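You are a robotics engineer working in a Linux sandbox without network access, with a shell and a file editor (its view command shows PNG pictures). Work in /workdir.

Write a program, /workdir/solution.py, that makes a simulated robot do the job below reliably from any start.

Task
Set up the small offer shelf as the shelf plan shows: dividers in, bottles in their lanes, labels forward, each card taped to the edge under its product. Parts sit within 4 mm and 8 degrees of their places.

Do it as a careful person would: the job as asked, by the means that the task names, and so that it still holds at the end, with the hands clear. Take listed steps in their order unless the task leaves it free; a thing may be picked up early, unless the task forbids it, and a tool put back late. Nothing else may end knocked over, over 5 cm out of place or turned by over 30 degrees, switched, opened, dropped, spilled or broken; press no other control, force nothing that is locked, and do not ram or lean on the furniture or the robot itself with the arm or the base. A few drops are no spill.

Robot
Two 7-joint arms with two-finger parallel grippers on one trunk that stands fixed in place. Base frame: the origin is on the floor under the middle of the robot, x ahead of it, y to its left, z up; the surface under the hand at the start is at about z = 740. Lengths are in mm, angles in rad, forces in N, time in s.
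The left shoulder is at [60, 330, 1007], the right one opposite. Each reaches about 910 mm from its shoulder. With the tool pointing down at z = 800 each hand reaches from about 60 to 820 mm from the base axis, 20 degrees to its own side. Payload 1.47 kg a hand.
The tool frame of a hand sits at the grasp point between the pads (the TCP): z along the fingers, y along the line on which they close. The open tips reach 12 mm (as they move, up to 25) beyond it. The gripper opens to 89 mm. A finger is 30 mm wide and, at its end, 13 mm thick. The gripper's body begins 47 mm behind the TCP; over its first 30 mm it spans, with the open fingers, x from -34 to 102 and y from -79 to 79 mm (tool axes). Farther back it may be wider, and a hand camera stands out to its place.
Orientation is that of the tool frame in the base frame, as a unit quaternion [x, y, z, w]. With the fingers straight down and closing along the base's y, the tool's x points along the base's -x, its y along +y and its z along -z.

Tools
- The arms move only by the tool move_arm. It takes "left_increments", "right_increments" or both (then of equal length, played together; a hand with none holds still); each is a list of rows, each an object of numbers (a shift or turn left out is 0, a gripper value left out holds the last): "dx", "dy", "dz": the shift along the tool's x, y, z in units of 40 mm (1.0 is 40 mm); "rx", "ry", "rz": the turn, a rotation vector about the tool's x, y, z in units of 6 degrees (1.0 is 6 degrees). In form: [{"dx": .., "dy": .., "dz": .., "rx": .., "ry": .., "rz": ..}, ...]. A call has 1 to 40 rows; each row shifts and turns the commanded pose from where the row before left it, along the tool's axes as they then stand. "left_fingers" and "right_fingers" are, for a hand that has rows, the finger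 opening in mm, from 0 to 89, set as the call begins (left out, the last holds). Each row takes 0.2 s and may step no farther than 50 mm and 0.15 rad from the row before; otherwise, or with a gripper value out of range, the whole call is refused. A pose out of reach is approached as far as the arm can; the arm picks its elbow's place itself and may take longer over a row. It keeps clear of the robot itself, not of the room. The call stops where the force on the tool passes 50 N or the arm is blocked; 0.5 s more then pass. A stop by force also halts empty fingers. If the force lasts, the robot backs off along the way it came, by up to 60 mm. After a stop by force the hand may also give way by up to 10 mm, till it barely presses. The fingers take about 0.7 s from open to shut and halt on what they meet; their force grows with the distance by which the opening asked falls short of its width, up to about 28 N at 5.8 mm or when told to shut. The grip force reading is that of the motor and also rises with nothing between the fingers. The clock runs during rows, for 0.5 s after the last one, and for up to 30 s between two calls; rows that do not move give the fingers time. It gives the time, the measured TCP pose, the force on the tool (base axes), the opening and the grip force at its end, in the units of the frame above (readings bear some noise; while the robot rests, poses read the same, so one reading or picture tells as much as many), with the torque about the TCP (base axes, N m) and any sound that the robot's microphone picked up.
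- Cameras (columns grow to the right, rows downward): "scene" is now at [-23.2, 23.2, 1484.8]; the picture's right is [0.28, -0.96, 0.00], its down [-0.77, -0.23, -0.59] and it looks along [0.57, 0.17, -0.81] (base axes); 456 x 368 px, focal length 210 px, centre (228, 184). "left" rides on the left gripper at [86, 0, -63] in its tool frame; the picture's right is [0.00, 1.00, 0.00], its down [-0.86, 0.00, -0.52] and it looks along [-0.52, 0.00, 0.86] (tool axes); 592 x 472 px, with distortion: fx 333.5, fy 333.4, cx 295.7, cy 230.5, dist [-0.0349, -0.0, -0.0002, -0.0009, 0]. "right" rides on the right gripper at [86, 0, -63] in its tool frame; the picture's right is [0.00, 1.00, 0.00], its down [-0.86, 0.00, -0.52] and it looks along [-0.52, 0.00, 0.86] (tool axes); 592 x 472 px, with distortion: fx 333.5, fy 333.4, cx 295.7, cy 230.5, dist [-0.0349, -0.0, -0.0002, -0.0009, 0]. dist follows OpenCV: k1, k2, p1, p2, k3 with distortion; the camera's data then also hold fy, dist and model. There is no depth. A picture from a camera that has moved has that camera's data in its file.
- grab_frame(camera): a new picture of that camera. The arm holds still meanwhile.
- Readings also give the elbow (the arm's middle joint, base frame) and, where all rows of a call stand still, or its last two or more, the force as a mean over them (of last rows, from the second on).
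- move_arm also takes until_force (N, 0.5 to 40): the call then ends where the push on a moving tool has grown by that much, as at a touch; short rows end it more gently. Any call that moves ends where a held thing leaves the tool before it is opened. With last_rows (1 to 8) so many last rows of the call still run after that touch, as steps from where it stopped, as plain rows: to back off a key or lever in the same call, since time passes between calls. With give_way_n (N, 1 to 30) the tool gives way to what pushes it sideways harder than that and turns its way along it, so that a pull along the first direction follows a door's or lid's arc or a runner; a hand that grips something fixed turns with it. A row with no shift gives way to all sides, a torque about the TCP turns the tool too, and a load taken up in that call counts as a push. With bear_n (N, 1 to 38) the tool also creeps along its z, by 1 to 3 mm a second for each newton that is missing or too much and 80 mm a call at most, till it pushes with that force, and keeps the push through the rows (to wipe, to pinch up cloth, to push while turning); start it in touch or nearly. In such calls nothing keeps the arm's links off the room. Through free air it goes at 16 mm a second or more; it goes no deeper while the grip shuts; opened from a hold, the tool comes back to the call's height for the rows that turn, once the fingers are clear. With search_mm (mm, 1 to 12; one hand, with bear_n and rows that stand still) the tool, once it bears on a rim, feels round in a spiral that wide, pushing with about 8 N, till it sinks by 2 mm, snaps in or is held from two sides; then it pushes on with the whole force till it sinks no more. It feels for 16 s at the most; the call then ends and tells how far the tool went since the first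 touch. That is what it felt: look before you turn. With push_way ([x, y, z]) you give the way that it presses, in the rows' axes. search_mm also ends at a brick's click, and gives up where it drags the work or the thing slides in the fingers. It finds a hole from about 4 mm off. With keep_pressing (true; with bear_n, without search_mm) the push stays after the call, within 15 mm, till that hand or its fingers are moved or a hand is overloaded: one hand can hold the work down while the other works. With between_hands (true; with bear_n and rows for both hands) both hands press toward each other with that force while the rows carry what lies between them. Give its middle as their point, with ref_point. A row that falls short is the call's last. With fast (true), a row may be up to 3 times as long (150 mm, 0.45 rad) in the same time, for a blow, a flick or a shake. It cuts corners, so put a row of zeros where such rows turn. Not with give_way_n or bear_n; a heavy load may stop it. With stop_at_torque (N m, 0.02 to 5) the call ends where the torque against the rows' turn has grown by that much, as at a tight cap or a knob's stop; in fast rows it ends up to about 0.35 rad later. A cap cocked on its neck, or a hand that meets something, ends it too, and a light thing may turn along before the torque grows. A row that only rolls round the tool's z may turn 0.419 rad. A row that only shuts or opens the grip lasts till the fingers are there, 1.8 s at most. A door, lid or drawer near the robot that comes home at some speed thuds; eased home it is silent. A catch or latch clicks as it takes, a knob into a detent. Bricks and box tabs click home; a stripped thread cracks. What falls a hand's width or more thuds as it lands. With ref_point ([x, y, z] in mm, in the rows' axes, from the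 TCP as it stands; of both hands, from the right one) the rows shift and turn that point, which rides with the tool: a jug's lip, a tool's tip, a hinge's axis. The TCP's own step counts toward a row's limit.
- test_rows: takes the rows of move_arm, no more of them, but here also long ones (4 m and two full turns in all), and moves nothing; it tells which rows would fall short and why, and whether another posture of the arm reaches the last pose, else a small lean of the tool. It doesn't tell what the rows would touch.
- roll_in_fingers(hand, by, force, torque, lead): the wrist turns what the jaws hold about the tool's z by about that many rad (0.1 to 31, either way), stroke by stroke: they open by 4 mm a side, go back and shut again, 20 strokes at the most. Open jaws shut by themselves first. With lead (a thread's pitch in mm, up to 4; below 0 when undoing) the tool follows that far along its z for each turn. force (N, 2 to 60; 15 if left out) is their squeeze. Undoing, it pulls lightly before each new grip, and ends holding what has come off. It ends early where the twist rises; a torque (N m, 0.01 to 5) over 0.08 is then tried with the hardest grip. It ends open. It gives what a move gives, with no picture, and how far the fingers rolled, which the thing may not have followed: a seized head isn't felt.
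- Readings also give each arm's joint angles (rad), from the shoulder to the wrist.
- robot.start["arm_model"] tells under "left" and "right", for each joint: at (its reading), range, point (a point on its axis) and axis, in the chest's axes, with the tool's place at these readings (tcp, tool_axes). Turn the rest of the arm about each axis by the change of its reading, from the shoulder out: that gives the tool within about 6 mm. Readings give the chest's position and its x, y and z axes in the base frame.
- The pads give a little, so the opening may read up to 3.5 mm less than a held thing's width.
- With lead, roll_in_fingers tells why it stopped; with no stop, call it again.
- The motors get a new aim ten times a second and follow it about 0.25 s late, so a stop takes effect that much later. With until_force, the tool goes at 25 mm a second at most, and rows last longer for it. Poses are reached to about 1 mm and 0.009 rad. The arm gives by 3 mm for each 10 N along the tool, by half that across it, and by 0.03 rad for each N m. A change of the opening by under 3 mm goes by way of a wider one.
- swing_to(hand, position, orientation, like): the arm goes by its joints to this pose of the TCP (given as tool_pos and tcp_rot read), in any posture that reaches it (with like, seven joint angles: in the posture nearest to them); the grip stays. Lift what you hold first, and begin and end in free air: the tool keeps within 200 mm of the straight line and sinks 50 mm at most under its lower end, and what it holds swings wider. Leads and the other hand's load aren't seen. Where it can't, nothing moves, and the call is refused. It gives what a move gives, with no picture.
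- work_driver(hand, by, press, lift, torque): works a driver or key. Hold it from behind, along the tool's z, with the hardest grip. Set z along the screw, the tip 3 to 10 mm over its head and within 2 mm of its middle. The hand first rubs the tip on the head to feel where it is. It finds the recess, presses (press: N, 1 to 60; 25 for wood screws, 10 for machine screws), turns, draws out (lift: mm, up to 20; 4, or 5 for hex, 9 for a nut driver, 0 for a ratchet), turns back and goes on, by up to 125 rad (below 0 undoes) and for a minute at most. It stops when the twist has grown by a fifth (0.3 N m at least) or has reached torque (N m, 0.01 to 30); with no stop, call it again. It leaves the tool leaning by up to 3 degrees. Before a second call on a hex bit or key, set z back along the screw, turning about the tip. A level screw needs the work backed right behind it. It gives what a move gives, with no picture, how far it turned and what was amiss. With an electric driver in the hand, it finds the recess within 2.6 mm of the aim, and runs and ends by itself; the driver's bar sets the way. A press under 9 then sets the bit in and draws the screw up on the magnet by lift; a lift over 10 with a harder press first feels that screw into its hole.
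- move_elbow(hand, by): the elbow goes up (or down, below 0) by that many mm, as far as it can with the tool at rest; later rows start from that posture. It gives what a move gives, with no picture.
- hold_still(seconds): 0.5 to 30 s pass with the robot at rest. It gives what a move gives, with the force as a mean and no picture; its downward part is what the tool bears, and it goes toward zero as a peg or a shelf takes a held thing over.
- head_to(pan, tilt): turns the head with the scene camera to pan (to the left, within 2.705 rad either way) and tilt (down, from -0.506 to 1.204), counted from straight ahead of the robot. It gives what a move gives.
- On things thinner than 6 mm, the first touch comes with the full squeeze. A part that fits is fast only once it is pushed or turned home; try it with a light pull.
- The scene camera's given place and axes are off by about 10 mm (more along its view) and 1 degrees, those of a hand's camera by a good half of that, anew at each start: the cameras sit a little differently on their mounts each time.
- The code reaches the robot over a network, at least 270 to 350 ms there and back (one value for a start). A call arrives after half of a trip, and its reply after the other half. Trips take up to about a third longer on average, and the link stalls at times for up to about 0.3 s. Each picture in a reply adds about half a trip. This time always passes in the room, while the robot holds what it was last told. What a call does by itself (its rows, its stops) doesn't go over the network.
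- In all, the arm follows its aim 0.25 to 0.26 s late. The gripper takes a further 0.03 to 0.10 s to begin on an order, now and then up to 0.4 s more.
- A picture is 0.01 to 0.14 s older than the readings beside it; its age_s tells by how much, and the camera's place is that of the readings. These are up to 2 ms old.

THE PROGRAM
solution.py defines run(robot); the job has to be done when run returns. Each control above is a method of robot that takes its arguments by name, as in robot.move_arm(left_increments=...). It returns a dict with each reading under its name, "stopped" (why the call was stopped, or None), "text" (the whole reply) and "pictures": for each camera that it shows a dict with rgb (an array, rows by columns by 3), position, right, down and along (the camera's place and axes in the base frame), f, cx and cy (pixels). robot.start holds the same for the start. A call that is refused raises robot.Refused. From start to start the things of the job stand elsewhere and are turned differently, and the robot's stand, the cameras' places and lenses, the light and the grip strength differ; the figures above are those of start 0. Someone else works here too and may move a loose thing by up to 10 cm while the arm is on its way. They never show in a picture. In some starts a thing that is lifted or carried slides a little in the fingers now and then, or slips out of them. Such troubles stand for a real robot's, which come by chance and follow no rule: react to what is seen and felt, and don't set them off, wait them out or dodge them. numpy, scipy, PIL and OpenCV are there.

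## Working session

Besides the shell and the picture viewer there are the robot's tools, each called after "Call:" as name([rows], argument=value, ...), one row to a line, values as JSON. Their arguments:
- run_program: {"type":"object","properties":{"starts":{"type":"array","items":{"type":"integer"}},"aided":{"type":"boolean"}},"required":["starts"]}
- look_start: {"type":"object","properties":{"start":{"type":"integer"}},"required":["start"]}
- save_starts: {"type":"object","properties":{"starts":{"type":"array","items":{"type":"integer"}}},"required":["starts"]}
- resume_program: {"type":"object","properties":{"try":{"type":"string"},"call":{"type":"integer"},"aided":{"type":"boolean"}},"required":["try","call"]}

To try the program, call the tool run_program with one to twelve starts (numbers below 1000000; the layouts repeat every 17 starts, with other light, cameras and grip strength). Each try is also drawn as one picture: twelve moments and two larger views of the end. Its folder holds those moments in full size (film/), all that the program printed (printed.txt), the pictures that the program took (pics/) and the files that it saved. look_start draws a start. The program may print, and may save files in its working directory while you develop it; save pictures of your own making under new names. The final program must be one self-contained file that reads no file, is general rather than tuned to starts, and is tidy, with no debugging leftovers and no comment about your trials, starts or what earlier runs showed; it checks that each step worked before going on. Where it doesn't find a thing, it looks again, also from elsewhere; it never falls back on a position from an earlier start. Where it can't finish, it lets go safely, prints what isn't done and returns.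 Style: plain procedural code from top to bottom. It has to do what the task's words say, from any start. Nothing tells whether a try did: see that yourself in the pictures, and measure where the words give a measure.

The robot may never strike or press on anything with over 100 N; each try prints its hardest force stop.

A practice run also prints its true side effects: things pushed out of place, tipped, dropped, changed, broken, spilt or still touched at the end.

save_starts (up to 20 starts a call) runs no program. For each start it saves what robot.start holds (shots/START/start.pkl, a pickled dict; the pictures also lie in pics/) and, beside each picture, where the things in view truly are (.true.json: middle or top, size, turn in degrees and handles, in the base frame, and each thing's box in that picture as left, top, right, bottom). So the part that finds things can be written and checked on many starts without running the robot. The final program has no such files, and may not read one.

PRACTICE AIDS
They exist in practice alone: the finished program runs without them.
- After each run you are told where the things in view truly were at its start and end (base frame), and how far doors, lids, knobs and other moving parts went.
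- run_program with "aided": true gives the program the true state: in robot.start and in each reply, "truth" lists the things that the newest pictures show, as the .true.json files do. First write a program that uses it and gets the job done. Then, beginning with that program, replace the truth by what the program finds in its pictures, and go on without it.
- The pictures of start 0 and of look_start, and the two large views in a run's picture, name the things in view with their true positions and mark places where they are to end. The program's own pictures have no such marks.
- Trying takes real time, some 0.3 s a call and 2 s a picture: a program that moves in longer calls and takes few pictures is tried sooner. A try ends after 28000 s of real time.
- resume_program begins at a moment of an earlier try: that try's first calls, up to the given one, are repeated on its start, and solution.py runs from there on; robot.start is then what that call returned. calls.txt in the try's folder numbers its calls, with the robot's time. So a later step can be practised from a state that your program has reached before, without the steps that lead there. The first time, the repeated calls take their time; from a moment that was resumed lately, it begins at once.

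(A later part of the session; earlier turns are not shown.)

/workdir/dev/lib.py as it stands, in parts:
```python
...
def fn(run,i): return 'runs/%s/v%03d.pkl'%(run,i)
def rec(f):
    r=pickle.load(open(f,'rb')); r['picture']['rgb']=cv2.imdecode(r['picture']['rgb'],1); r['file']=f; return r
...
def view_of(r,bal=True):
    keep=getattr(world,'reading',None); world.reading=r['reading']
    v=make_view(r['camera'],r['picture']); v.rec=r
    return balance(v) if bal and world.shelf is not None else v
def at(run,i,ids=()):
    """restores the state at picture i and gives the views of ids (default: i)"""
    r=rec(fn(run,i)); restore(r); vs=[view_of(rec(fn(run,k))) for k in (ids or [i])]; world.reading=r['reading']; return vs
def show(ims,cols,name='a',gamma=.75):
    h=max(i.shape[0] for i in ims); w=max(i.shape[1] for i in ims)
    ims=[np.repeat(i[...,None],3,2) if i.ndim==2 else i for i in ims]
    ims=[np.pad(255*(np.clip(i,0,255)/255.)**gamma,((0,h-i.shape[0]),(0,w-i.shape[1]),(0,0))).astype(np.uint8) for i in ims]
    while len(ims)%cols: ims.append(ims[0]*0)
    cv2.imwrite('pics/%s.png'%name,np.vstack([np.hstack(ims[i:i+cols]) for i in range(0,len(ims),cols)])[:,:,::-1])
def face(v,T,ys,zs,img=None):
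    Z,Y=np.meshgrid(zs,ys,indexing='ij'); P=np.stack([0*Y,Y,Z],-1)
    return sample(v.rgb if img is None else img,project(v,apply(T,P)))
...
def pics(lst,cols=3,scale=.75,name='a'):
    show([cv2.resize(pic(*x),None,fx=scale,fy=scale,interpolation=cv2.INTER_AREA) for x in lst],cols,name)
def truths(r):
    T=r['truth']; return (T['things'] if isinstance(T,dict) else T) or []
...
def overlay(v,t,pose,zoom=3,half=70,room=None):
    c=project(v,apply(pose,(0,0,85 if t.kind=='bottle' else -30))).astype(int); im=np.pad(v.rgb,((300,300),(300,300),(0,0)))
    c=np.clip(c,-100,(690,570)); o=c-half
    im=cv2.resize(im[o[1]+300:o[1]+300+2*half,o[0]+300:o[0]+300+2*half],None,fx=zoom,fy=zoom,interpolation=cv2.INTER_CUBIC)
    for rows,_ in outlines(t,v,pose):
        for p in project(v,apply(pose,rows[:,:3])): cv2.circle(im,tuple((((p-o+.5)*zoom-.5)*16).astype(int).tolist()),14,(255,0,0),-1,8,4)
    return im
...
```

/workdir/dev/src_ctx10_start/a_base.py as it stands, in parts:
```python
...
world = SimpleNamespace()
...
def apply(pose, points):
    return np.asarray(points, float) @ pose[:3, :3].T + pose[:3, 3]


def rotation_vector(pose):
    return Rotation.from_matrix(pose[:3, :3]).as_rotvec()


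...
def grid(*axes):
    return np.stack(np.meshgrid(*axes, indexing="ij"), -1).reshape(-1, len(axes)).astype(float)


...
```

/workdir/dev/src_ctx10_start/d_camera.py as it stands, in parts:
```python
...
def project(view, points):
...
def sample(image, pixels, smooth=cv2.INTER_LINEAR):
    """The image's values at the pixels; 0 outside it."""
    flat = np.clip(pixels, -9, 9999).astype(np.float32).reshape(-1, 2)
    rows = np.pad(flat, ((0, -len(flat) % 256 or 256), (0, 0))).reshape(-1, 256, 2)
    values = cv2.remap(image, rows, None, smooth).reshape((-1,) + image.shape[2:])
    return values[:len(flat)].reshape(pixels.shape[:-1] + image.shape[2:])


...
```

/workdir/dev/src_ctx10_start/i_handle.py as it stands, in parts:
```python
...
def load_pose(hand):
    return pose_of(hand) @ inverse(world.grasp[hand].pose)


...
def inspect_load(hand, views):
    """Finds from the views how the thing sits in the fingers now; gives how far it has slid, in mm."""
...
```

View /workdir/runs/030_start64/film.png

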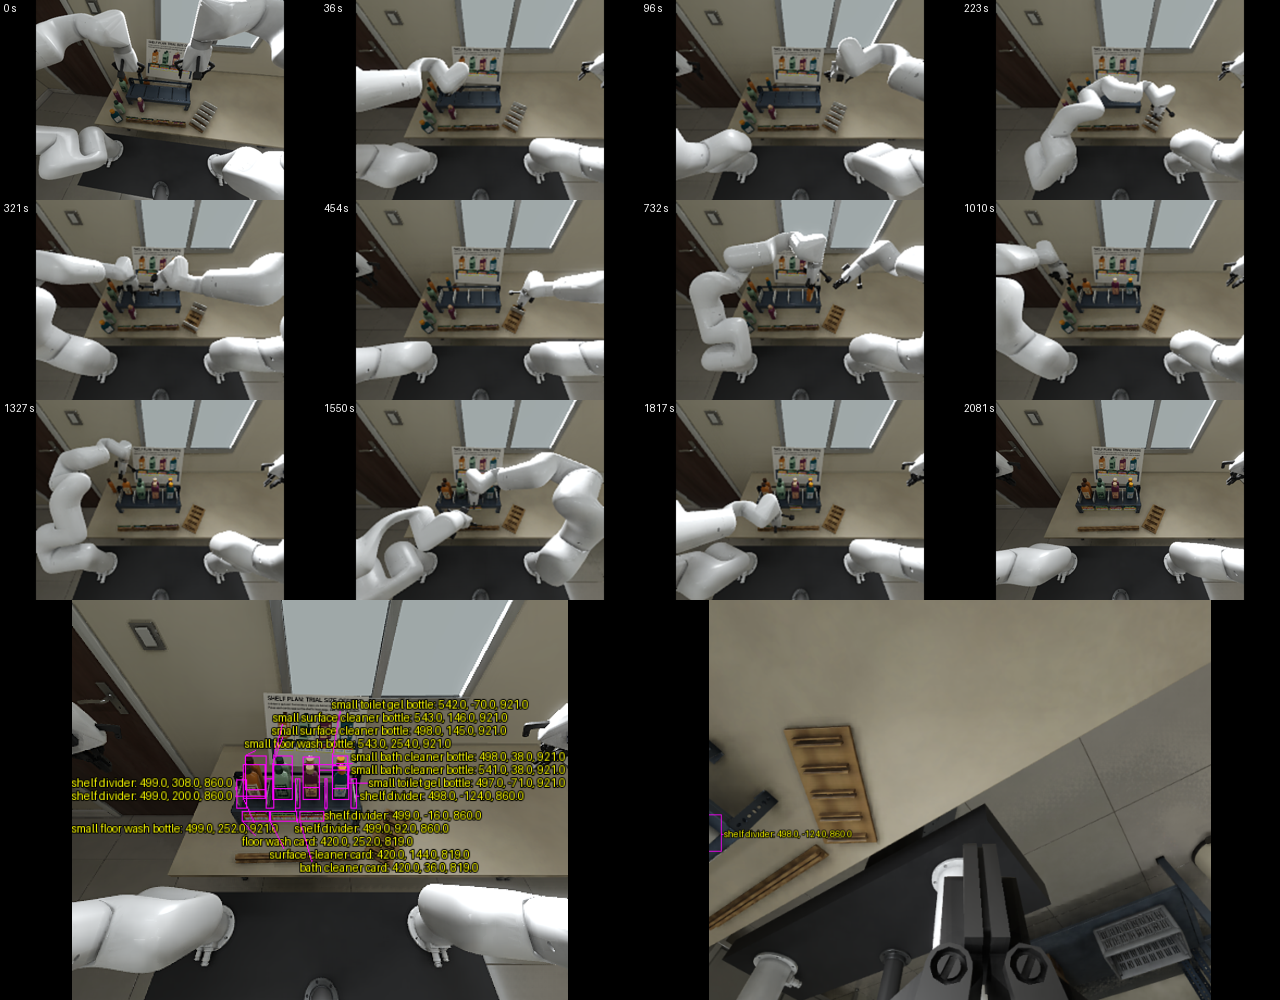

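```bash
cd /workdir; export OMP_NUM_THREADS=1 OPENBLAS_NUM_THREADS=1; cat > /tmp/a.py <<'E'
exec(open('dev/lib.py').read())
run='030_start64'
vs=at(run,200,[5,9,197,199]); 
ys=np.arange(215,-215,-.33); zs=np.arange(272,-36,-.33)
best=None
for i in list(range(2,20))+list(range(190,201)):
    v=view_of(rec(fn(run,i))); P=apply(world.plan,grid((0,),(-200,0,200),(20,140,260))); s=(sample(v.clear,project(v,P))>.9).mean(); print(i,round(s,2),round(np.linalg.norm(v.eye-P[4])),end=' | ')
    if best is None or s>best[0]: best=(s,v)
im=face(best[1],world.plan,ys,zs)
show([im],1,'a',1.0)
pics([(run,197),(run,199)],2,1.4,'b')
E
python3 /tmp/a.py
```

```text
2 0.11 392 | 3 0.11 365 | 4 0.11 361 | 5 0.67 471 | 6 0.11 356 | 7 0.0 318 | 8 0.11 303 | 9 0.78 440 | 10 0.11 489 | 11 0.0 373 | 12 0.0 603 | 13 0.0 596 | 14 0.22 478 | 15 0.0 639 | 16 0.0 632 | 17 0.0 643 | 18 0.0 565 | 19 0.11 302 | 190 0.0 415 | 191 0.0 407 | 192 0.33 616 | 193 0.0 405 | 194 0.33 616 | 195 0.0 397 | 196 0.33 616 | 197 0.22 577 | 198 0.22 436 | 199 0.44 545 | 200 0.33 399 | 
```

View /workdir/pics/a.png

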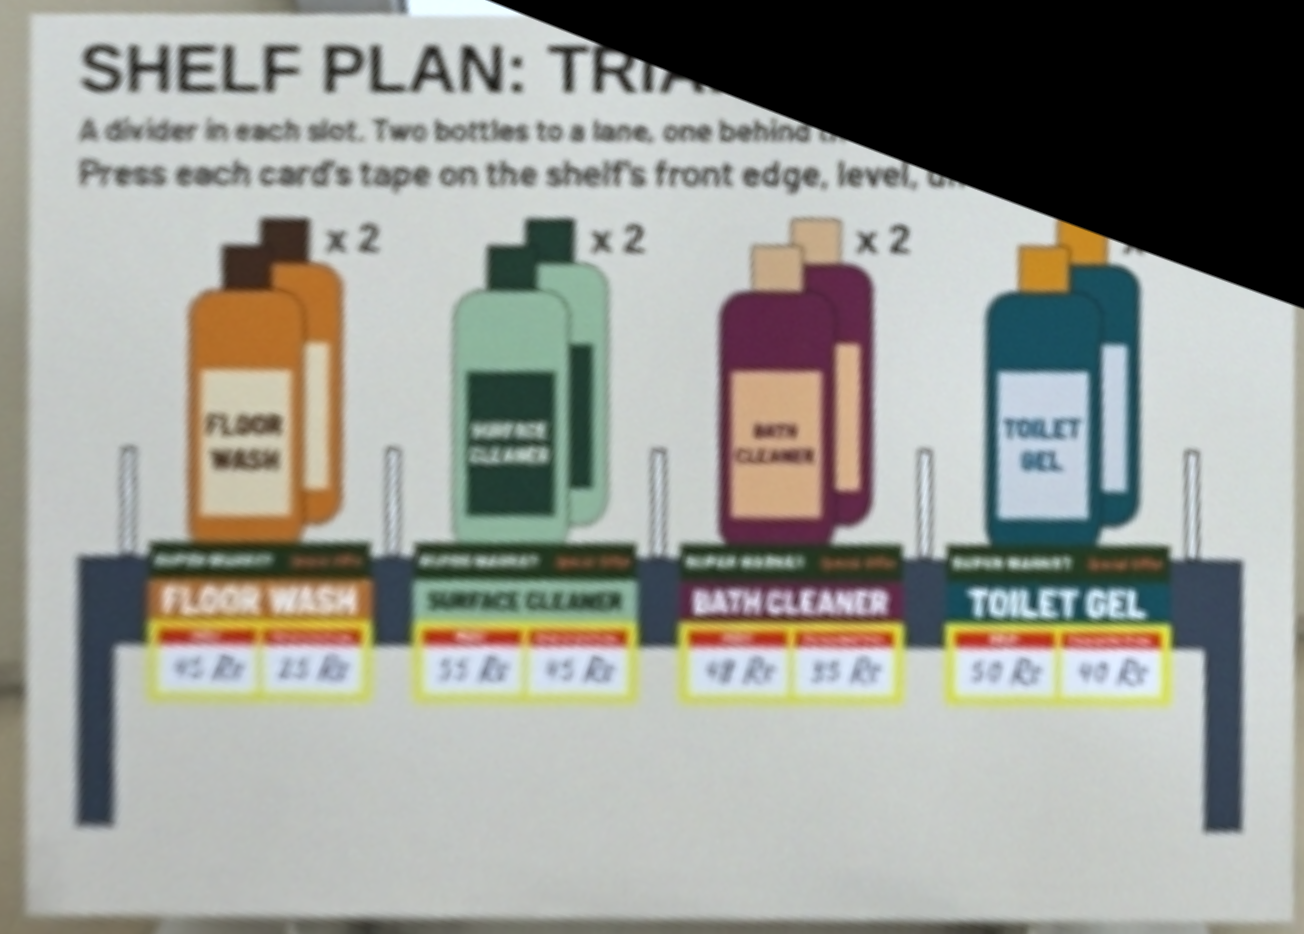

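View /workdir/pics/b.png

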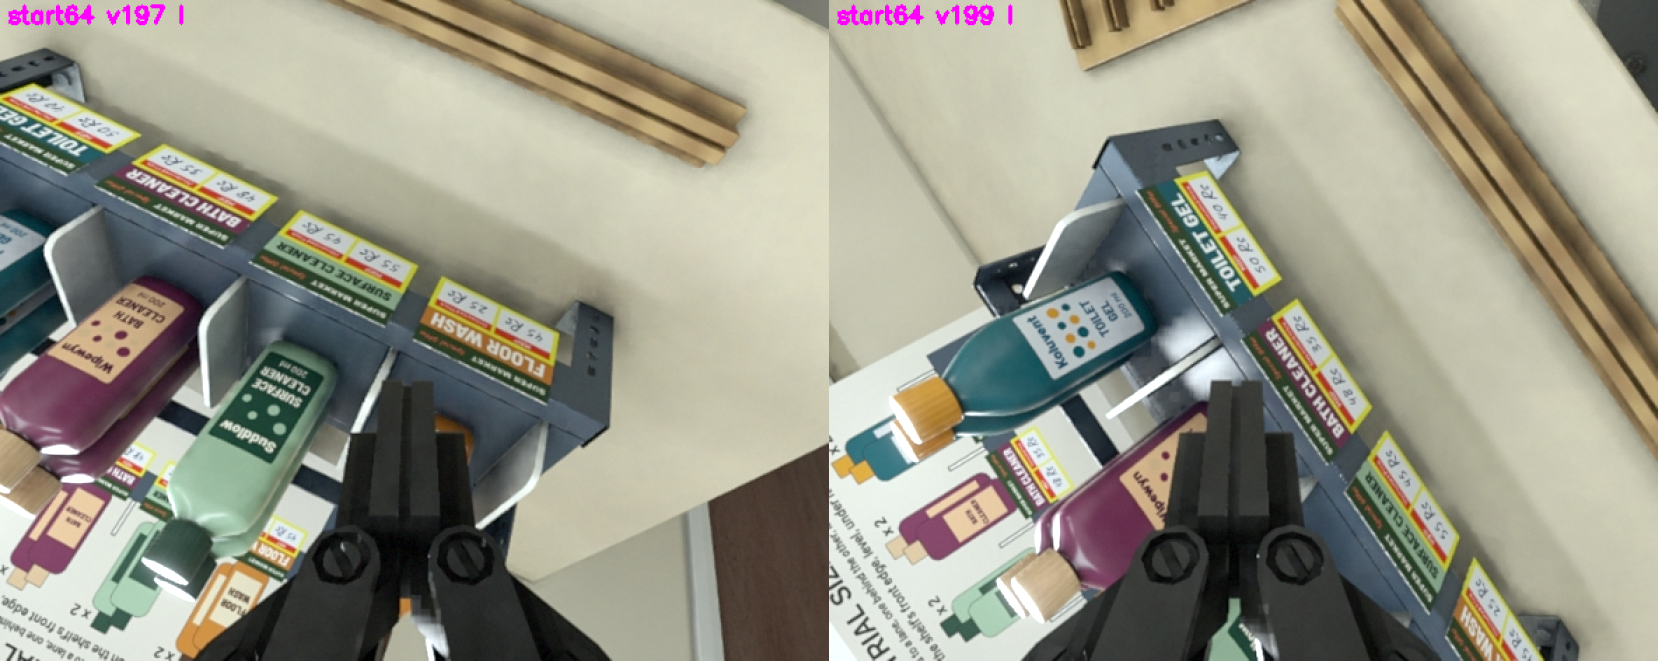

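```bash
cd /workdir; export OMP_NUM_THREADS=1 OPENBLAS_NUM_THREADS=1; cat > /tmp/a.py <<'E'
exec(open('dev/lib.py').read())
ys=np.arange(215,-215,-.3); zs=np.arange(272,195,-.3)
c=[]
for run in ('030_start61','030_start62','030_start63','030_start66','030_start70'):
  at(run,30)
  for i in list(range(2,20)):
    v=view_of(rec(fn(run,i))); P=apply(world.plan,grid((0,),(-200,-100,0),(210,250))); s=(sample(v.clear,project(v,P))>.9).mean()
    if s==1: c.append((np.linalg.norm(v.eye-P[2]),face(v,world.plan,ys,zs)))
c.sort(key=lambda x:x[0]); show([x[1] for x in c[:2]],1,'a',1.0)
E
python3 /tmp/a.py; cat start0/pics/*.json | head -c 300; ls start0 start0/pics shots/0 shots/0/pics
```

```text
{"position": [248.0, 204.7, 1188.2], "right": [-0.0001, 1.0, -0.0007], "down": [0.8557, 0.0004, 0.5174], "along": [0.5174, -0.0005, -0.8557], "f": 333.5, "cx": 295.7, "cy": 230.5, "fy": 333.4, "dist": [-0.0349, -0.0, -0.0002, -0.0009, 0], "model": "radial", "age_s": 0.039}{"position": [374.7, -45.8,shots/0:
pics
start.pkl

shots/0/pics:
000_left.json
000_left.png
000_left.true.json
000_right.json
000_right.png
000_right.true.json
000_scene.json
000_scene.png
000_scene.true.json

start0:
pics

start0/pics:
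000_left.json
000_left.png
000_right.json
000_right.png
000_scene.json
000_scene.png
```

View /workdir/pics/a.png

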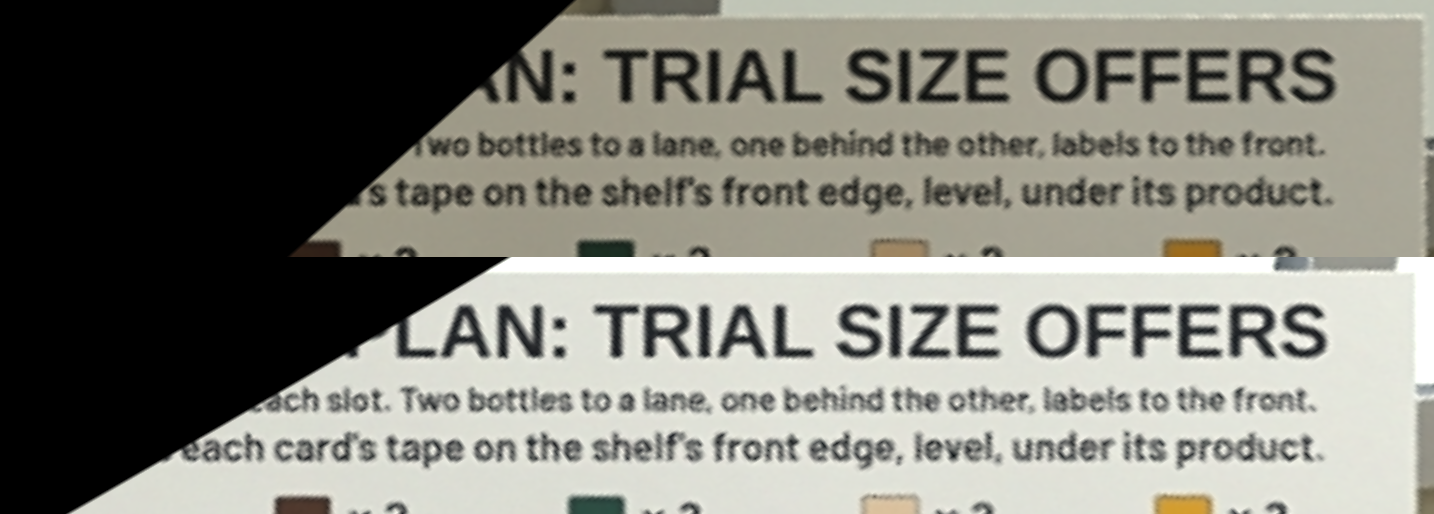

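```bash
cd /workdir; python3 -c "
import json
t=json.load(open('shots/0/pics/000_right.true.json')); print(json.dumps(t)[:1500])
import glob
names=set()
for f in glob.glob('shots/*/pics/*.true.json'):
    t=json.load(open(f)); T=t['things'] if isinstance(t,dict) else t
    for x in T: names.add((x['name'],tuple(x.keys())))
    if isinstance(t,dict): names.add(tuple(t.keys()))
print(names)"
```

```text
{"time_s": 0.0, "things": [{"name": "shelf divider", "centre": [344.0, -190.0, 775.0], "size": [5.0, 111.0, 55.0], "yaw": -5.0, "tilt": 0, "foot_top_z": [748.0, 803.0], "box": [83, -13, 210, 11]}, {"name": "shelf divider", "centre": [393.0, -194.0, 775.0], "size": [5.0, 111.0, 55.0], "yaw": -5.0, "tilt": 0, "foot_top_z": [748.0, 803.0], "box": [93, 45, 211, 65]}, {"name": "shelf divider", "centre": [443.0, -199.0, 775.0], "size": [5.0, 111.0, 55.0], "yaw": -5.0, "tilt": 0, "foot_top_z": [748.0, 803.0], "box": [102, 92, 213, 115]}, {"name": "shelf divider", "centre": [493.0, -203.0, 775.0], "size": [5.0, 111.0, 55.0], "yaw": -5.0, "tilt": 0, "foot_top_z": [748.0, 803.0], "box": [111, 133, 214, 158]}, {"name": "shelf divider", "centre": [543.0, -207.0, 775.0], "size": [5.0, 111.0, 55.0], "yaw": -5.0, "tilt": 0, "foot_top_z": [748.0, 803.0], "box": [118, 170, 215, 197]}, {"name": "small floor wash bottle", "centre": [776.0, 468.0, 816.0], "size": [54.0, 36.0, 153.0], "yaw": -133.0, "tilt": 0, "foot_top_z": [740.0, 893.0], "box": [563, 292, 605, 342]}, {"name": "small floor wash bottle", "centre": [654.0, 454.0, 816.0], "size": [54.0, 36.0, 153.0], "yaw": 163.0, "tilt": 0, "foot_top_z": [740.0, 893.0], "box": [596, 261, 605, 268]}, {"name": "small surface cleaner bottle", "centre": [698.0, 539.0, 816.0], "size": [54.0, 37.0, 153.0], "yaw": -15.0, "tilt": 0, "foot_top_z": [740.0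, 893.0]}, {"name": "small surface cleaner bottle", "centre": [431.0, 301.0, 816.0], "size": [54.0, 37.0
{('small floor wash bottle', ('name', 'centre', 'size', 'yaw', 'tilt', 'foot_top_z')), ('small bath cleaner bottle', ('name', 'centre', 'size', 'yaw', 'tilt', 'foot_top_z')), ('small surface cleaner bottle', ('name', 'centre', 'size', 'yaw', 'tilt', 'foot_top_z')), ('small toilet gel bottle', ('name', 'centre', 'size', 'yaw', 'tilt', 'foot_top_z')), ('bath cleaner card', ('name', 'centre', 'size', 'yaw', 'tilt', 'foot_top_z')), ('surface cleaner card', ('name', 'centre', 'size', 'yaw', 'tilt', 'foot_top_z', 'box')), ('shelf divider', ('name', 'centre', 'size', 'yaw', 'tilt', 'foot_top_z', 'box')), ('floor wash card', ('name', 'centre', 'size', 'yaw', 'tilt', 'foot_top_z', 'box')), ('small floor wash bottle', ('name', 'centre', 'size', 'yaw', 'tilt', 'foot_top_z', 'box')), ('small bath cleaner bottle', ('name', 'centre', 'size', 'yaw', 'tilt', 'foot_top_z', 'box')), ('time_s', 'things'), ('surface cleaner card', ('name', 'centre', 'size', 'yaw', 'tilt', 'foot_top_z')), ('small surface cleaner bottle', ('name', 'centre', 'size', 'yaw', 'tilt', 'foot_top_z', 'box')), ('shelf divider', ('name', 'centre', 'size', 'yaw', 'tilt', 'foot_top_z')), ('small toilet gel bottle', ('name', 'centre', 'size', 'yaw', 'tilt', 'foot_top_z', 'box')), ('bath cleaner card', ('name', 'centre', 'size', 'yaw', 'tilt', 'foot_top_z', 'box')), ('floor wash card', ('name', 'centre', 'size', 'yaw', 'tilt', 'foot_top_z'))}
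```

View /workdir/start0/pics/000_right.png

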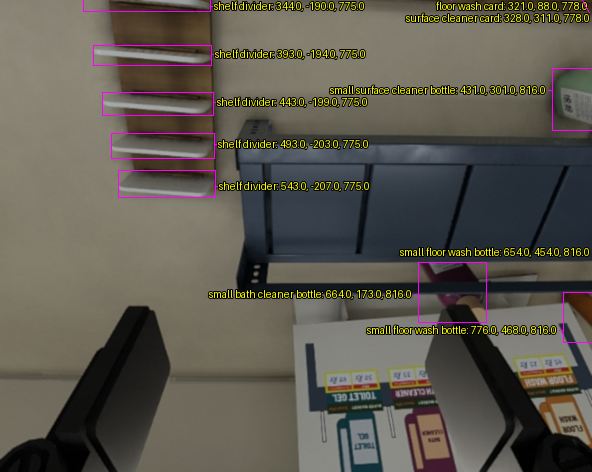

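```bash
cd /workdir; grep -n "" runs/030_start64/moves.txt | sed -n '/MOVE bath cleaner card/,/MOVE [a-z ]* card/p' | cut -c1-210 | head -90
```

```text
663:## MOVE bath cleaner card [-132.12 -170.25  -34.05] -> [ -0.8 -54.    6.8]
664:516 move_arm t=1478.3 l 11 [ 381.5  559.9 1128.5] w 39.4 F [0.4, -0.5, 0.2] q [1.4, 0.4, -2.3, 1.8, 0.3, 1.6, -0.3]  
665:517 swing_to t=1482.0 l 0 [ 381.2  560.  1129.3] w 39.4 F [0.0, -0.3, -0.3] q [-0.6, -0.3, -0.0, 1.8, -0.0, 1.6, -0.0]  
666:518 move_arm t=1486.0 r 15 [209.6 -51.1 887.8] w 16.6 F [0.2, 0.2, -0.3] q [0.6, -0.6, 0.7, 2.8, -0.1, 0.8, -1.3]  
667:519 pic v151 right ['look_from', 'look_at_face', 'view_face']
668:520 move_elbow t=1488.1 r 0 [209.8 -51.  887.9] w 16.6 F [0.5, -0.3, -0.3] q [0.9, -0.5, 0.4, 2.8, -0.3, 0.8, -1.2]  ['right hand out of reach, approached as far as the arm can: row 1']
669:## v151 confirm bath cleaner card 0.86 [97 71 88] [101  93  93] d [-0.08 -0.2  -0.21] [-0.   -0.55  0.18] mid [288.47 -78.65 777.54]
670:521 move_arm t=1496.0 r 15 [285.1 -77.4 891. ] w 24.2 F [-0.4, 0.8, 0.4] q [0.7, -0.4, 0.2, 2.6, 0.0, 0.8, -0.8]  
671:522 pic v152 right ['take', 'move_thing', 'move_thing']
672:## v152 confirm bath cleaner card 0.83 [69 90 54] [93 93 60] d [ 0.57 -0.5  -0.33] [ 0.01 -0.24  0.16] mid [289.2  -79.13 777.24]
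673:523 move_arm t=1500.7 r 5 [287.5 -80.  843.2] w 24.2 F [0.0, 0.0, 1.4] q [0.7, -0.3, 0.2, 2.7, 0.0, 0.7, -0.8]  
674:524 move_arm t=1502.2 r 3 [286.1 -79.3 840.6] w 24.2 F [0.1, -0.7, 1.1] q [0.7, -0.3, 0.2, 2.7, 0.0, 0.6, -0.8]  
675:525 move_arm t=1503.9 r 4 [287.2 -80.7 831.1] w 24.2 F [0.0, 0.5, -0.3] q [0.7, -0.2, 0.2, 2.7, 0.0, 0.6, -0.8]  
676:526 move_arm t=1505.4 r 3 [288.3 -78.5 828.4] w 24.2 F [-0.1, 0.2, -0.5] q [0.7, -0.2, 0.2, 2.7, 0.0, 0.6, -0.8]  
677:527 move_arm t=1507.0 r 3 [286.1 -78.8 828.2] w 24.2 F [-0.4, -0.5, -0.1] q [0.7, -0.2, 0.2, 2.7, 0.0, 0.6, -0.8]  
678:528 move_arm t=1508.5 r 3 [286.9 -78.8 828.8] w 24.2 F [-0.2, 0.7, 0.2] q [0.7, -0.2, 0.2, 2.7, 0.0, 0.6, -0.8]  
679:529 move_arm t=1510.5 r 3 [286.8 -78.8 828.7] w 0.9 F [0.6, 1.4, -0.2] q [0.7, -0.2, 0.2, 2.7, 0.0, 0.6, -0.8]  
680:530 move_arm t=1512.6 r 6 [286.8 -78.4 856.4] w 0.9 F [0.1, 0.3, -0.2] q [0.7, -0.3, 0.2, 2.7, 0.0, 0.7, -0.8]  
681:531 move_arm t=1516.1 r 13 [408.5  37.3 955. ] w 0.9 F [1.1, 0.2, -0.1] q [0.6, 0.1, 0.2, 1.9, -0.0, 1.1, -0.7]  
682:532 move_arm t=1525.3 l 40 [265.8  85.3 967.2] w 39.4 F [-0.2, 0.2, -0.2] q [0.8, -0.9, 0.3, 2.9, -0.3, 0.7, -2.4]  
683:533 move_arm t=1526.4 l 1 [265.9  85.4 967.2] w 39.4 F [-0.7, 0.6, 0.0] q [0.8, -0.9, 0.3, 2.9, -0.3, 0.7, -2.4]  
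684:534 pic v153 left ['look_from', 'look_at_face', 'set_down']
685:535 pic v154 right ['set_down', 'deliver', 'move_thing']
686:## v154 load bath cleaner card 0.75 [29 93] [56 96] d [-0.85 -0.27  0.43] [ 0.18 -0.44  0.64] mid [407.11  37.12 904.12]
687:536 move_arm t=1531.2 r 11 [414.   37.8 883.6] w 0.9 F [0.3, -0.9, 0.3] q [0.6, 0.2, 0.2, 2.0, -0.0, 0.9, -0.7]  
688:537 pic v155 right ['watch', 'stick_card', 'set_down']
689:538 pic v156 left ['watch', 'stick_card', 'set_down']
690:## v156 load bath cleaner card 0.87 [ 42 117] [ 56 117] d [0.33 0.02 0.19] [ 0.23 -0.04  0.12] mid [413.38  37.5  832.72]
691:539 move_arm t=1534.7 r 4 [414.3  38.  873.7] w 0.9 F [-1.0, 0.1, 0.5] q [0.6, 0.3, 0.2, 2.0, -0.1, 0.9, -0.7]  
692:540 move_arm t=1536.1 r 3 [413.1  38.  873.5] w 0.9 F [0.3, -0.2, 0.3] q [0.6, 0.3, 0.2, 2.0, -0.1, 0.9, -0.7]  
693:541 pic v157 right ['watch', 'stick_card', 'set_down']
694:542 pic v158 left ['watch', 'stick_card', 'set_down']
695:## v158 load bath cleaner card 0.83 [ 37 115] [ 56 117] d [-0.69  0.11  0.18] [ 0.04 -0.49  0.24] mid [412.07  37.4  822.8 ]
696:543 move_arm t=1539.6 r 3 [415.1  38.  870.8] w 0.9 F [-0.6, 0.5, -0.1] q [0.6, 0.3, 0.2, 2.0, -0.1, 0.9, -0.7]  
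697:544 move_arm t=1541.1 r 3 [415.1  38.  870.7] w 0.9 F [-0.2, 0.2, -0.2] q [0.6, 0.3, 0.2, 2.0, -0.1, 0.9, -0.7]  
698:545 move_arm t=1542.5 r 3 [415.   39.1 870.5] w 0.9 F [0.4, -0.3, -0.4] q [0.6, 0.3, 0.2, 2.0, -0.1, 0.9, -0.7]  
699:546 move_arm t=1544.1 r 3 [415.   39.1 870.5] w 0.9 F [0.3, 0.7, 0.0] q [0.6, 0.3, 0.2, 2.0, -0.1, 0.9, -0.7]  
700:547 move_arm t=1545.5 r 3 [415.1  39.3 870.6] w 0.9 F [0.2, 0.7, 0.1] q [0.6, 0.3, 0.2, 2.0, -0.1, 0.9, -0.7]  
701:548 move_arm t=1547.1 r 3 [415.1  38.3 870.6] w 0.9 F [0.0, 1.0, 0.1] q [0.6, 0.3, 0.2, 2.0, -0.1, 0.9, -0.7]  
702:549 move_arm t=1550.0 r 14 [419.9  38.9 869.9] w 1.4 F [-0.6, -0.5, 0.5] q [0.6, 0.3, 0.2, 2.0, -0.1, 0.9, -0.7] stopped in row 10 (right hand): the force on the tool changed by as much as was asked; the co
703:550 move_arm t=1552.2 r 6 [420.   39.  869.9] w 1.4 F [-6.3, -2.0, 3.4] q [0.6, 0.3, 0.2, 2.0, -0.1, 0.9, -0.7]  
704:## press [-6.3, -2.0, 3.4] 0.23
705:551 move_arm t=1553.9 r 4 [420.1  39.  869.9] w 1.4 F [-7.2, -3.5, 4.2] q [0.6, 0.3, 0.2, 2.0, -0.1, 0.9, -0.7]  
706:## press [-7.2, -3.5, 4.2] 0.06
707:552 move_arm t=1555.6 r 4 [420.1  39.  869.9] w 1.4 F [-4.8, -2.6, 4.6] q [0.6, 0.3, 0.2, 2.0, -0.1, 0.9, -0.7]  
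708:553 move_arm t=1557.5 r 2 [420.1  39.1 870.5] w 13.1 F [1.0, 0.0, 1.5] q [0.6, 0.3, 0.2, 2.0, -0.1, 0.9, -0.7]  
709:554 move_arm t=1559.7 r 7 [422.8  38.4 929.5] w 12.6 F [0.6, 0.1, -0.2] q [0.6, 0.2, 0.2, 1.9, -0.0, 1.1, -0.7]  
710:555 move_arm t=1561.3 r 2 [422.8  38.4 929.3] w 1.4 F [0.0, -0.1, 0.3] q [0.6, 0.2, 0.2, 1.9, -0.0, 1.1, -0.7]  
711:## TROUBLE the bath cleaner card has stuck to a finger
712:556 move_arm t=1563.4 r 6 [414.2  38.6 929.5] w 0.6 F [-0.4, -0.4, -0.5] q [0.6, 0.2, 0.2, 1.9, -0.0, 1.1, -0.7]  
713:557 move_arm t=1565.5 r 6 [414.6  39.1 953.6] w 0.6 F [0.0, -0.3, 0.1] q [0.6, 0.2, 0.2, 1.9, -0.0, 1.1, -0.7]  
714:558 move_arm t=1574.5 l 40 [ 379.4  559.2 1127.1] w 39.4 F [0.3, 0.4, 0.0] q [-0.6, -0.3, -0.0, 1.8, -0.0, 1.6, -0.0]  
715:559 move_arm t=1575.6 l 1 [ 379.4  559.2 1127.2] w 39.4 F [-0.1, -0.2, 0.5] q [-0.6, -0.3, -0.0, 1.8, -0.0, 1.6, -0.0]  
716:560 move_arm t=1577.5 r 4 [408.6  38.7 954.4] w 0.6 F [-1.0, 0.2, -0.2] q [0.6, 0.2, 0.2, 1.9, -0.0, 1.1, -0.7]  
717:561 move_arm t=1586.6 l 40 [265.7  87.4 967.5] w 39.4 F [0.5, 1.0, 0.2] q [0.8, -0.9, 0.3, 2.9, -0.3, 0.7, -2.4]  
718:562 move_arm t=1587.6 l 1 [265.8  87.5 967.5] w 39.4 F [0.2, -0.6, 1.0] q [0.8, -0.9, 0.3, 2.9, -0.3, 0.7, -2.4]  
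719:563 pic v159 left ['look_from', 'look_at_face', 'set_down']
720:564 pic v160 right ['set_down', 'deliver', 'move_thing']
721:## v160 load bath cleaner card 0.84 [38 89] [47 95] d [-0.45 -0.89 -3.77] [-14.34  -0.06   0.42] mid [406.33  29.12 900.95]
722:565 move_arm t=1598.8 r 4 [408.4  32.9 957.5] w 0.6 F [-0.7, 0.9, 0.5] q [0.5, 0.0, 0.2, 2.1, 0.2, 0.9, -0.9]  
723:566 move_arm t=1601.9 r 11 [412.8  32.2 887.7] w 0.6 F [0.4, 0.6, -0.2] q [0.5, 0.1, 0.2, 2.2, 0.3, 0.7, -1.0]  
724:567 move_arm t=1603.4 r 3 [415.2  33.2 886.9] w 0.6 F [-0.1, 0.1, 0.3] q [0.5, 0.1, 0.2, 2.2, 0.3, 0.7, -1.0]  
725:568 pic v161 right ['watch', 'stick_card', 'set_down']
726:569 pic v162 left ['watch', 'stick_card', 'set_down']
727:## v162 load bath cleaner card 0.91 [ 43 116] [ 47 117] d [-0.14  0.08  0.31] [-0.33 -0.28 -0.29] mid [413.39  37.42 833.08]
728:570 move_arm t=1607.0 r 4 [415.5  31.8 878.3] w 0.6 F [0.5, 0.5, 0.1] q [0.5, 0.1, 0.2, 2.2, 0.3, 0.7, -1.0]  
729:571 move_arm t=1608.4 r 3 [414.6  33.3 875.3] w 0.6 F [0.0, -0.1, -0.3] q [0.5, 0.2, 0.2, 2.2, 0.3, 0.7, -1.0]  
730:572 move_arm t=1610.0 r 3 [414.4  34.2 876.3] w 0.6 F [-0.7, -0.4, 0.1] q [0.5, 0.2, 0.2, 2.2, 0.3, 0.7, -1.0]  
731:573 pic v163 right ['watch', 'stick_card', 'set_down']
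732:574 pic v164 left ['watch', 'stick_card', 'set_down']
733:## v164 load bath cleaner card 0.90 [ 40 116] [ 47 117] d [-0.21  0.3  -0.09] [-0.08 -0.08 -0.2 ] mid [411.96  38.68 822.41]
734:575 move_arm t=1613.3 r 3 [417.2  33.5 873.6] w 0.6 F [-0.2, 0.0, -0.1] q [0.5, 0.2, 0.2, 2.2, 0.3, 0.7, -1.0]  
735:576 move_arm t=1614.8 r 3 [415.7  34.4 872.5] w 0.6 F [-0.3, -0.6, 0.2] q [0.5, 0.2, 0.2, 2.2, 0.3, 0.7, -1.0]  
736:577 move_arm t=1616.3 r 3 [415.9  33.4 872.8] w 0.6 F [0.3, -0.6, -0.4] q [0.5, 0.2, 0.2, 2.2, 0.3, 0.7, -1.0]  
737:578 move_arm t=1617.8 r 3 [416.8  32.9 872.6] w 0.6 F [-0.3, 1.5, 2.9] q [0.5, 0.2, 0.2, 2.2, 0.3, 0.7, -1.0]  
738:579 move_arm t=1619.3 r 3 [416.8  32.8 872.6] w 0.6 F [0.2, 1.5, 2.6] q [0.5, 0.2, 0.2, 2.2, 0.3, 0.7, -1.0]  
739:580 move_arm t=1621.0 r 3 [415.6  32.7 872.4] w 0.6 F [0.2, -0.7, 1.6] q [0.5, 0.2, 0.2, 2.2, 0.3, 0.7, -1.0]  
740:581 move_arm t=1623.8 r 14 [420.2  31.6 872.6] w 1.3 F [-0.9, -1.0, 1.1] q [0.5, 0.2, 0.2, 2.2, 0.3, 0.7, -1.0] stopped in row 9 (right hand): the force on the tool changed by as much as was asked; the comm
741:582 move_arm t=1625.9 r 6 [420.4  31.7 872.5] w 1.3 F [-4.1, -3.3, 2.1] q [0.5, 0.2, 0.2, 2.2, 0.3, 0.7, -1.0]  
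742:## press [-4.1, -3.3, 2.1] 0.12
743:583 move_arm t=1627.6 r 4 [420.4  31.6 872.5] w 1.3 F [-4.3, -4.0, 2.5] q [0.5, 0.2, 0.2, 2.2, 0.3, 0.7, -1.0]  
744:## press [-4.3, -4.0, 2.5] 0.12
745:584 move_arm t=1629.3 r 4 [420.4  31.7 872.5] w 1.3 F [-6.6, -3.1, 2.5] q [0.5, 0.2, 0.2, 2.2, 0.3, 0.7, -1.0]  
746:## press [-6.6, -3.1, 2.5] 0.09
747:585 move_arm t=1631.1 r 4 [420.3  31.7 872.5] w 1.3 F [-3.5, -2.9, 1.9] q [0.5, 0.2, 0.2, 2.2, 0.3, 0.7, -1.0]  
748:586 move_arm t=1633.0 r 2 [420.2  32.  873.4] w 12.9 F [-0.3, 0.6, 1.9] q [0.5, 0.2, 0.2, 2.2, 0.3, 0.7, -1.0]  
749:587 move_arm t=1635.3 r 7 [424.1  18.2 930.2] w 12.9 F [-0.3, 0.5, 0.2] q [0.5, 0.1, 0.2, 2.1, 0.3, 0.8, -1.0]  
750:588 move_arm t=1636.8 r 2 [424.1  18.3 930.1] w 0.0 F [0.3, 0.4, 0.3] q [0.5, 0.1, 0.2, 2.1, 0.3, 0.8, -1.0]  
751:589 pic v165 right ['watch', 'set_down', 'deliver']
752:590 pic v166 left ['watch', 'set_down', 'deliver']
```

```bash
cd /workdir; grep -E "MOVE|load bath|load surface|confirm bath" runs/030_start67/moves.txt | cut -c1-190 | sed -n '7,70p'
```

```text
## v53 confirm bath cleaner bottle 0.70 [55 49 56] [65 58 97] d [ 0.07 -0.26 -0.1 ] [-0.02 -0.01  1.16] mid [701.32 339.22 815.74]
## v54 confirm bath cleaner bottle 0.81 [ 49  74 110] [ 57 100 119] d [-0.18  0.13  0.03] [-0.01 -0.03 -4.35] mid [701.32 339.49 815.76]
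## v56 load bath cleaner bottle 0.69 [ 94 105] [124 153] d [-1.   -0.85  0.14] [0.12 0.43 0.15] mid [549.6   35.6  975.21]
## v58 load bath cleaner bottle 0.83 [106  97] [125 110] d [ 0.12  0.49 -0.67] [0.07 0.01 0.77] mid [642.74  37.41 920.54]
## v60 confirm bath cleaner bottle 0.79 [108 107] [134 127] d [ 0.33 -0.32  0.08] [ 0.02 -0.01 -0.38] mid [643.01  37.28 920.24]
## MOVE surface cleaner bottle [ -27.91  126.55 -104.23] -> [121.  54.   0.]
## v64 load surface cleaner bottle 0.79 [106  24] [129  26] d [ 0.88 -1.18 -0.12] [-0.38 -0.15  1.42] mid [550.8  143.88 973.98]
## v66 load surface cleaner bottle 0.79 [101  71] [128  80] d [ 0.18 -0.52  0.46] [ 0.05 -0.12 -1.37] mid [641.85 144.65 920.92]
## MOVE toilet gel bottle [  30.48  314.31 -104.28] -> [ 121. -162.    0.]
## MOVE floor wash bottle [-103.38  277.7  -104.17] -> [121. 162.   0.]
## MOVE toilet gel bottle [ -66.26  355.09 -104.21] -> [  77. -162.    0.]
## MOVE bath cleaner bottle [ 192.91  125.15 -104.08] -> [ 77. -54.   0.]
## v94 confirm bath cleaner bottle 0.82 [ 54  56 121] [ 58  58 156] d [-0.09  0.17 -0.06] [0.   0.06 0.22] mid [713.79 215.97 816.02]
## v95 confirm bath cleaner bottle 0.80 [ 55 124 127] [ 57 156 159] d [-0.16 -0.02  0.03] [-0.02  0.09  0.03] mid [713.75 216.   816.05]
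## v97 load bath cleaner bottle 0.75 [121 104] [148 144] d [-0.56 -0.61 -0.12] [-0.21  0.15  0.96] mid [550.68  36.89 975.63]
## v99 load bath cleaner bottle 0.73 [43 84] [ 47 118] d [7.56 0.49 0.56] [ 0.17 -2.81 -1.92] mid [598.65  37.85 921.48]
## v101 load bath cleaner bottle 0.71 [32 86] [ 39 117] d [ 0.98 -0.3  -0.21] [-0.02 -0.67 -0.24] mid [598.69  36.75 921.5 ]
## v103 confirm bath cleaner bottle 0.68 [70 81] [ 85 128] d [-6.88 -0.56  0.34] [-0.12 -0.06  1.91] mid [593.1   36.27 920.49]
## MOVE bath cleaner bottle [ 72.49 -54.68   0.34] -> [ 77. -54.   0.]
## v104 confirm bath cleaner bottle 0.76 [ 64  94 125] [ 84 128 148] d [ 0.34 -0.4   0.28] [-0.12 -0.03 -1.25] mid [593.41  36.03 920.78]
## v105 confirm bath cleaner bottle 0.80 [ 96 124  79] [128 148  89] d [-0.01 -0.14  0.05] [-0.08 -0.02  0.02] mid [593.37  36.   920.83]
## v107 load bath cleaner bottle 0.75 [130 102] [151 147] d [-0.92 -0.11  0.12] [0.26 0.48 1.57] mid [548.87  37.06 975.24]
## v109 load bath cleaner bottle 0.72 [34 91] [ 48 115] d [6.54 0.11 0.47] [ 0.06 -2.66 -2.18] mid [602.2   34.65 921.25]
## v111 load bath cleaner bottle 0.77 [30 98] [ 37 119] d [1.94 0.   0.05] [ 0.05 -0.85 -0.27] mid [598.63  36.99 921.5 ]
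## v113 confirm bath cleaner bottle 0.73 [80 82] [ 85 127] d [-7.44 -0.6   0.29] [-0.13 -0.06  2.61] mid [592.23  36.69 920.44]
## MOVE bath cleaner bottle [ 71.61 -54.27   0.29] -> [ 77. -54.   0.]
## v114 confirm bath cleaner bottle 0.75 [ 79  81 120] [ 85 127 149] d [ 0.17 -0.12  0.25] [-0.05 -0.02  0.05] mid [592.38  36.64 920.69]
## v115 confirm bath cleaner bottle 0.74 [ 80 119  81] [127 149  91] d [-0.2  -0.09  0.18] [-0.03 -0.03  0.02] mid [592.15  36.58 920.87]
## v117 load bath cleaner bottle 0.78 [128 104] [151 137] d [-0.54 -0.67  0.1 ] [-0.03  0.35  0.12] mid [550.49  36.45 976.16]
## v119 load bath cleaner bottle 0.71 [43 79] [ 46 116] d [5.92 0.12 0.64] [-0.04 -2.29 -2.35] mid [599.97  37.34 921.55]
## v121 load bath cleaner bottle 0.73 [36 87] [ 40 118] d [ 1.2  -0.14 -0.04] [-0.05 -0.55 -0.03] mid [597.86  36.87 921.71]
## v123 confirm bath cleaner bottle 0.74 [83 82] [ 86 128] d [-6.31 -0.09  0.17] [-0.11 -0.04  2.32] mid [591.89  36.91 920.32]
## MOVE bath cleaner bottle [ 71.26 -54.03   0.17] -> [ 77. -54.   0.]
## v124 confirm bath cleaner bottle 0.77 [ 73  91 124] [ 86 128 149] d [ 0.41 -0.45  0.24] [-0.12 -0.04 -1.14] mid [592.26  36.64 920.56]
## v125 confirm bath cleaner bottle 0.81 [ 98 129  78] [128 150  90] d [-0.2  -0.4   0.16] [-0.08 -0.02 -0.49] mid [592.04  36.34 920.72]
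## v127 load bath cleaner bottle 0.79 [129 109] [150 142] d [-0.82  0.37  0.26] [0.35 0.43 1.53] mid [551.59  37.57 975.28]
## v129 load bath cleaner bottle 0.79 [ 40 100] [ 48 119] d [ 0.17 -1.87  0.41] [-0.72 -0.16 -1.65] mid [598.69  36.52 921.39]
## v131 confirm bath cleaner bottle 0.78 [83 91] [ 86 127] d [0.39 1.18 0.28] [-0.11 -0.05  0.96] mid [599.44  36.88 920.44]
## MOVE surface cleaner bottle [ 291.4   323.42 -104.26] -> [77. 54.  0.]
## v134 load surface cleaner bottle 0.70 [55] [69] d [ 4.62 -0.08  1.13] [-0.1  -1.91  4.99] mid [710.03 416.82 843.26]
## v135 load surface cleaner bottle 0.64 [47] [64] d [6.05 0.42 2.1 ] [ 0.46 -2.71 -4.39] mid [711.43 417.12 818.88]
## v136 load surface cleaner bottle 0.73 [57] [68] d [-8.42  0.53 -2.48] [0.23 3.71 0.43] mid [714.31 411.6  816.63]
## v137 load surface cleaner bottle 0.65 [49] [65] d [ 6.92 -0.75  2.07] [-0.58 -3.11  6.51] mid [711.02 417.26 818.24]
## MOVE surface cleaner bottle [ 194.5   323.41 -104.2 ] -> [77. 54.  0.]
## v142 load surface cleaner bottle 0.67 [125  72] [151 134] d [ 1.32 -1.49  0.23] [-0.58  0.14  1.  ] mid [553.32 144.18 975.06]
## v144 load surface cleaner bottle 0.70 [31 88] [ 44 115] d [ 1.92 -0.65 -0.07] [-0.15 -1.16 -1.77] mid [598.49 144.16 920.67]
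## v146 load surface cleaner bottle 0.72 [25 94] [ 38 117] d [-0.13 -0.11 -0.34] [ 0.01 -0.02 -0.01] mid [597.98 144.23 920.7 ]
## MOVE floor wash bottle [ 249.25  408.46 -104.21] -> [ 77. 162.   0.]
## MOVE surface cleaner card [-126.12  135.45  -34.23] -> [-0.8 54.   6.8]
## v162 load surface cleaner card 0.79 [48 62] [55 75] d [-0.07 -2.65  0.08] [-0.17 -0.42  0.1 ] mid [507.97 142.24 903.53]
## v164 load surface cleaner card 0.78 [35 91] [57 95] d [ 0.53  0.58 -0.16] [ 1.96 -0.58  0.39] mid [515.21 146.92 832.48]
## v166 load surface cleaner card 0.77 [32 92] [57 95] d [-0.22  0.36 -0.12] [-0.08 -0.55  0.38] mid [513.64 145.44 822.12]
## MOVE toilet gel card [-137.37   23.82  -34.56] -> [  -0.8 -162.     6.8]
## MOVE floor wash card [-148.94  -87.74  -34.31] -> [ -0.8 162.    6.8]
## MOVE bath cleaner card [-160.1  -199.22  -34.51] -> [ -0.8 -54.    6.8]
## v189 confirm bath cleaner card 0.58 [72 57 52] [101 101 101] d [ 0.16 -0.17  0.1 ] [-0.01 -1.69  0.01] mid [ 362.93 -108.7   777.83]
## v190 confirm bath cleaner card 0.68 [32 97 55] [101  99  59] d [ 2.08 -0.49 -0.34] [0.02 3.39 0.27] mid [ 363.09 -109.21  777.56]
## v192 load bath cleaner card 0.83 [48 50] [57 51] d [ 0.97  0.3  -0.23] [-0.01  0.31  0.68] mid [510.49  37.08 900.93]
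## v194 load bath cleaner card 0.84 [ 49 106] [ 58 117] d [ 0.09 -0.3   0.07] [0.05 0.33 0.04] mid [513.82  36.92 833.51]
## v196 load bath cleaner card 0.82 [ 49 101] [ 57 117] d [ 0.14 -0.34 -0.24] [ 0.35 -0.05  0.11] mid [513.6   37.25 822.48]
## v198 confirm bath cleaner card 0.92 [ 31 122] [ 31 126] d [ 0.23  0.75 -0.44] [-0.28 -0.02 -0.69] mid [520.86  37.84 819.03]
```

```bash
cd /workdir; export OMP_NUM_THREADS=1 OPENBLAS_NUM_THREADS=1; cat > /tmp/a.py <<'E'
exec(open('dev/lib.py').read())
run='030_start67'
for i in (97,99,101,103,109,111,129,134,135,136,137):
    r=rec(fn(run,i)); print(i,[(t['centre'],t['tilt'],t['yaw']) for t in truths(r) if ('bath' if i<130 else 'surface') in t['name'] and 'bottle' in t['name']])
vs=at(run,99,[98,99]); t=world.load['left'] or world.load['right']; hand='left' if world.load['left'] else 'right'
g=load_pose(hand); print(g[:3,3],np.degrees(rotation_vector(g)))
ims=[overlay(v,t,g,3,100) for v in vs]
inspect_load(hand,vs); ims+=[overlay(v,t,load_pose(hand),3,100) for v in vs]
show(ims,2)
E
python3 /tmp/a.py
```

```text
97 [([550.0, 38.0, 976.0], 0, -90.0), ([643.0, 38.0, 921.0], 0, -90.0)]
99 [([595.0, 38.0, 922.0], 0, -91.0), ([643.0, 38.0, 921.0], 0, -90.0)]
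101 [([595.0, 37.0, 922.0], 2, -89.0), ([643.0, 38.0, 921.0], 0, -90.0)]
103 [([592.0, 37.0, 921.0], 0, -89.0), ([643.0, 38.0, 921.0], 0, -90.0)]
109 [([599.0, 35.0, 922.0], 1, -91.0), ([643.0, 38.0, 921.0], 0, -90.0)]
111 [([595.0, 38.0, 922.0], 2, -89.0), ([643.0, 38.0, 921.0], 0, -90.0)]
129 [([598.0, 38.0, 922.0], 0, -91.0), ([643.0, 38.0, 921.0], 0, -90.0)]
134 [([642.0, 146.0, 921.0], 0, -91.0), ([710.0, 416.0, 843.0], 0, 30.0)]
135 [([642.0, 146.0, 921.0], 0, -91.0), ([713.0, 414.0, 817.0], 2, 25.0)]
136 [([642.0, 146.0, 921.0], 0, -91.0), ([715.0, 412.0, 817.0], 4, 29.0)]
137 [([642.0, 146.0, 921.0], 0, -91.0), ([713.0, 415.0, 817.0], 1, 29.0)]
[594.4  37.6 845. ] [0.  0.3 0.1]
```

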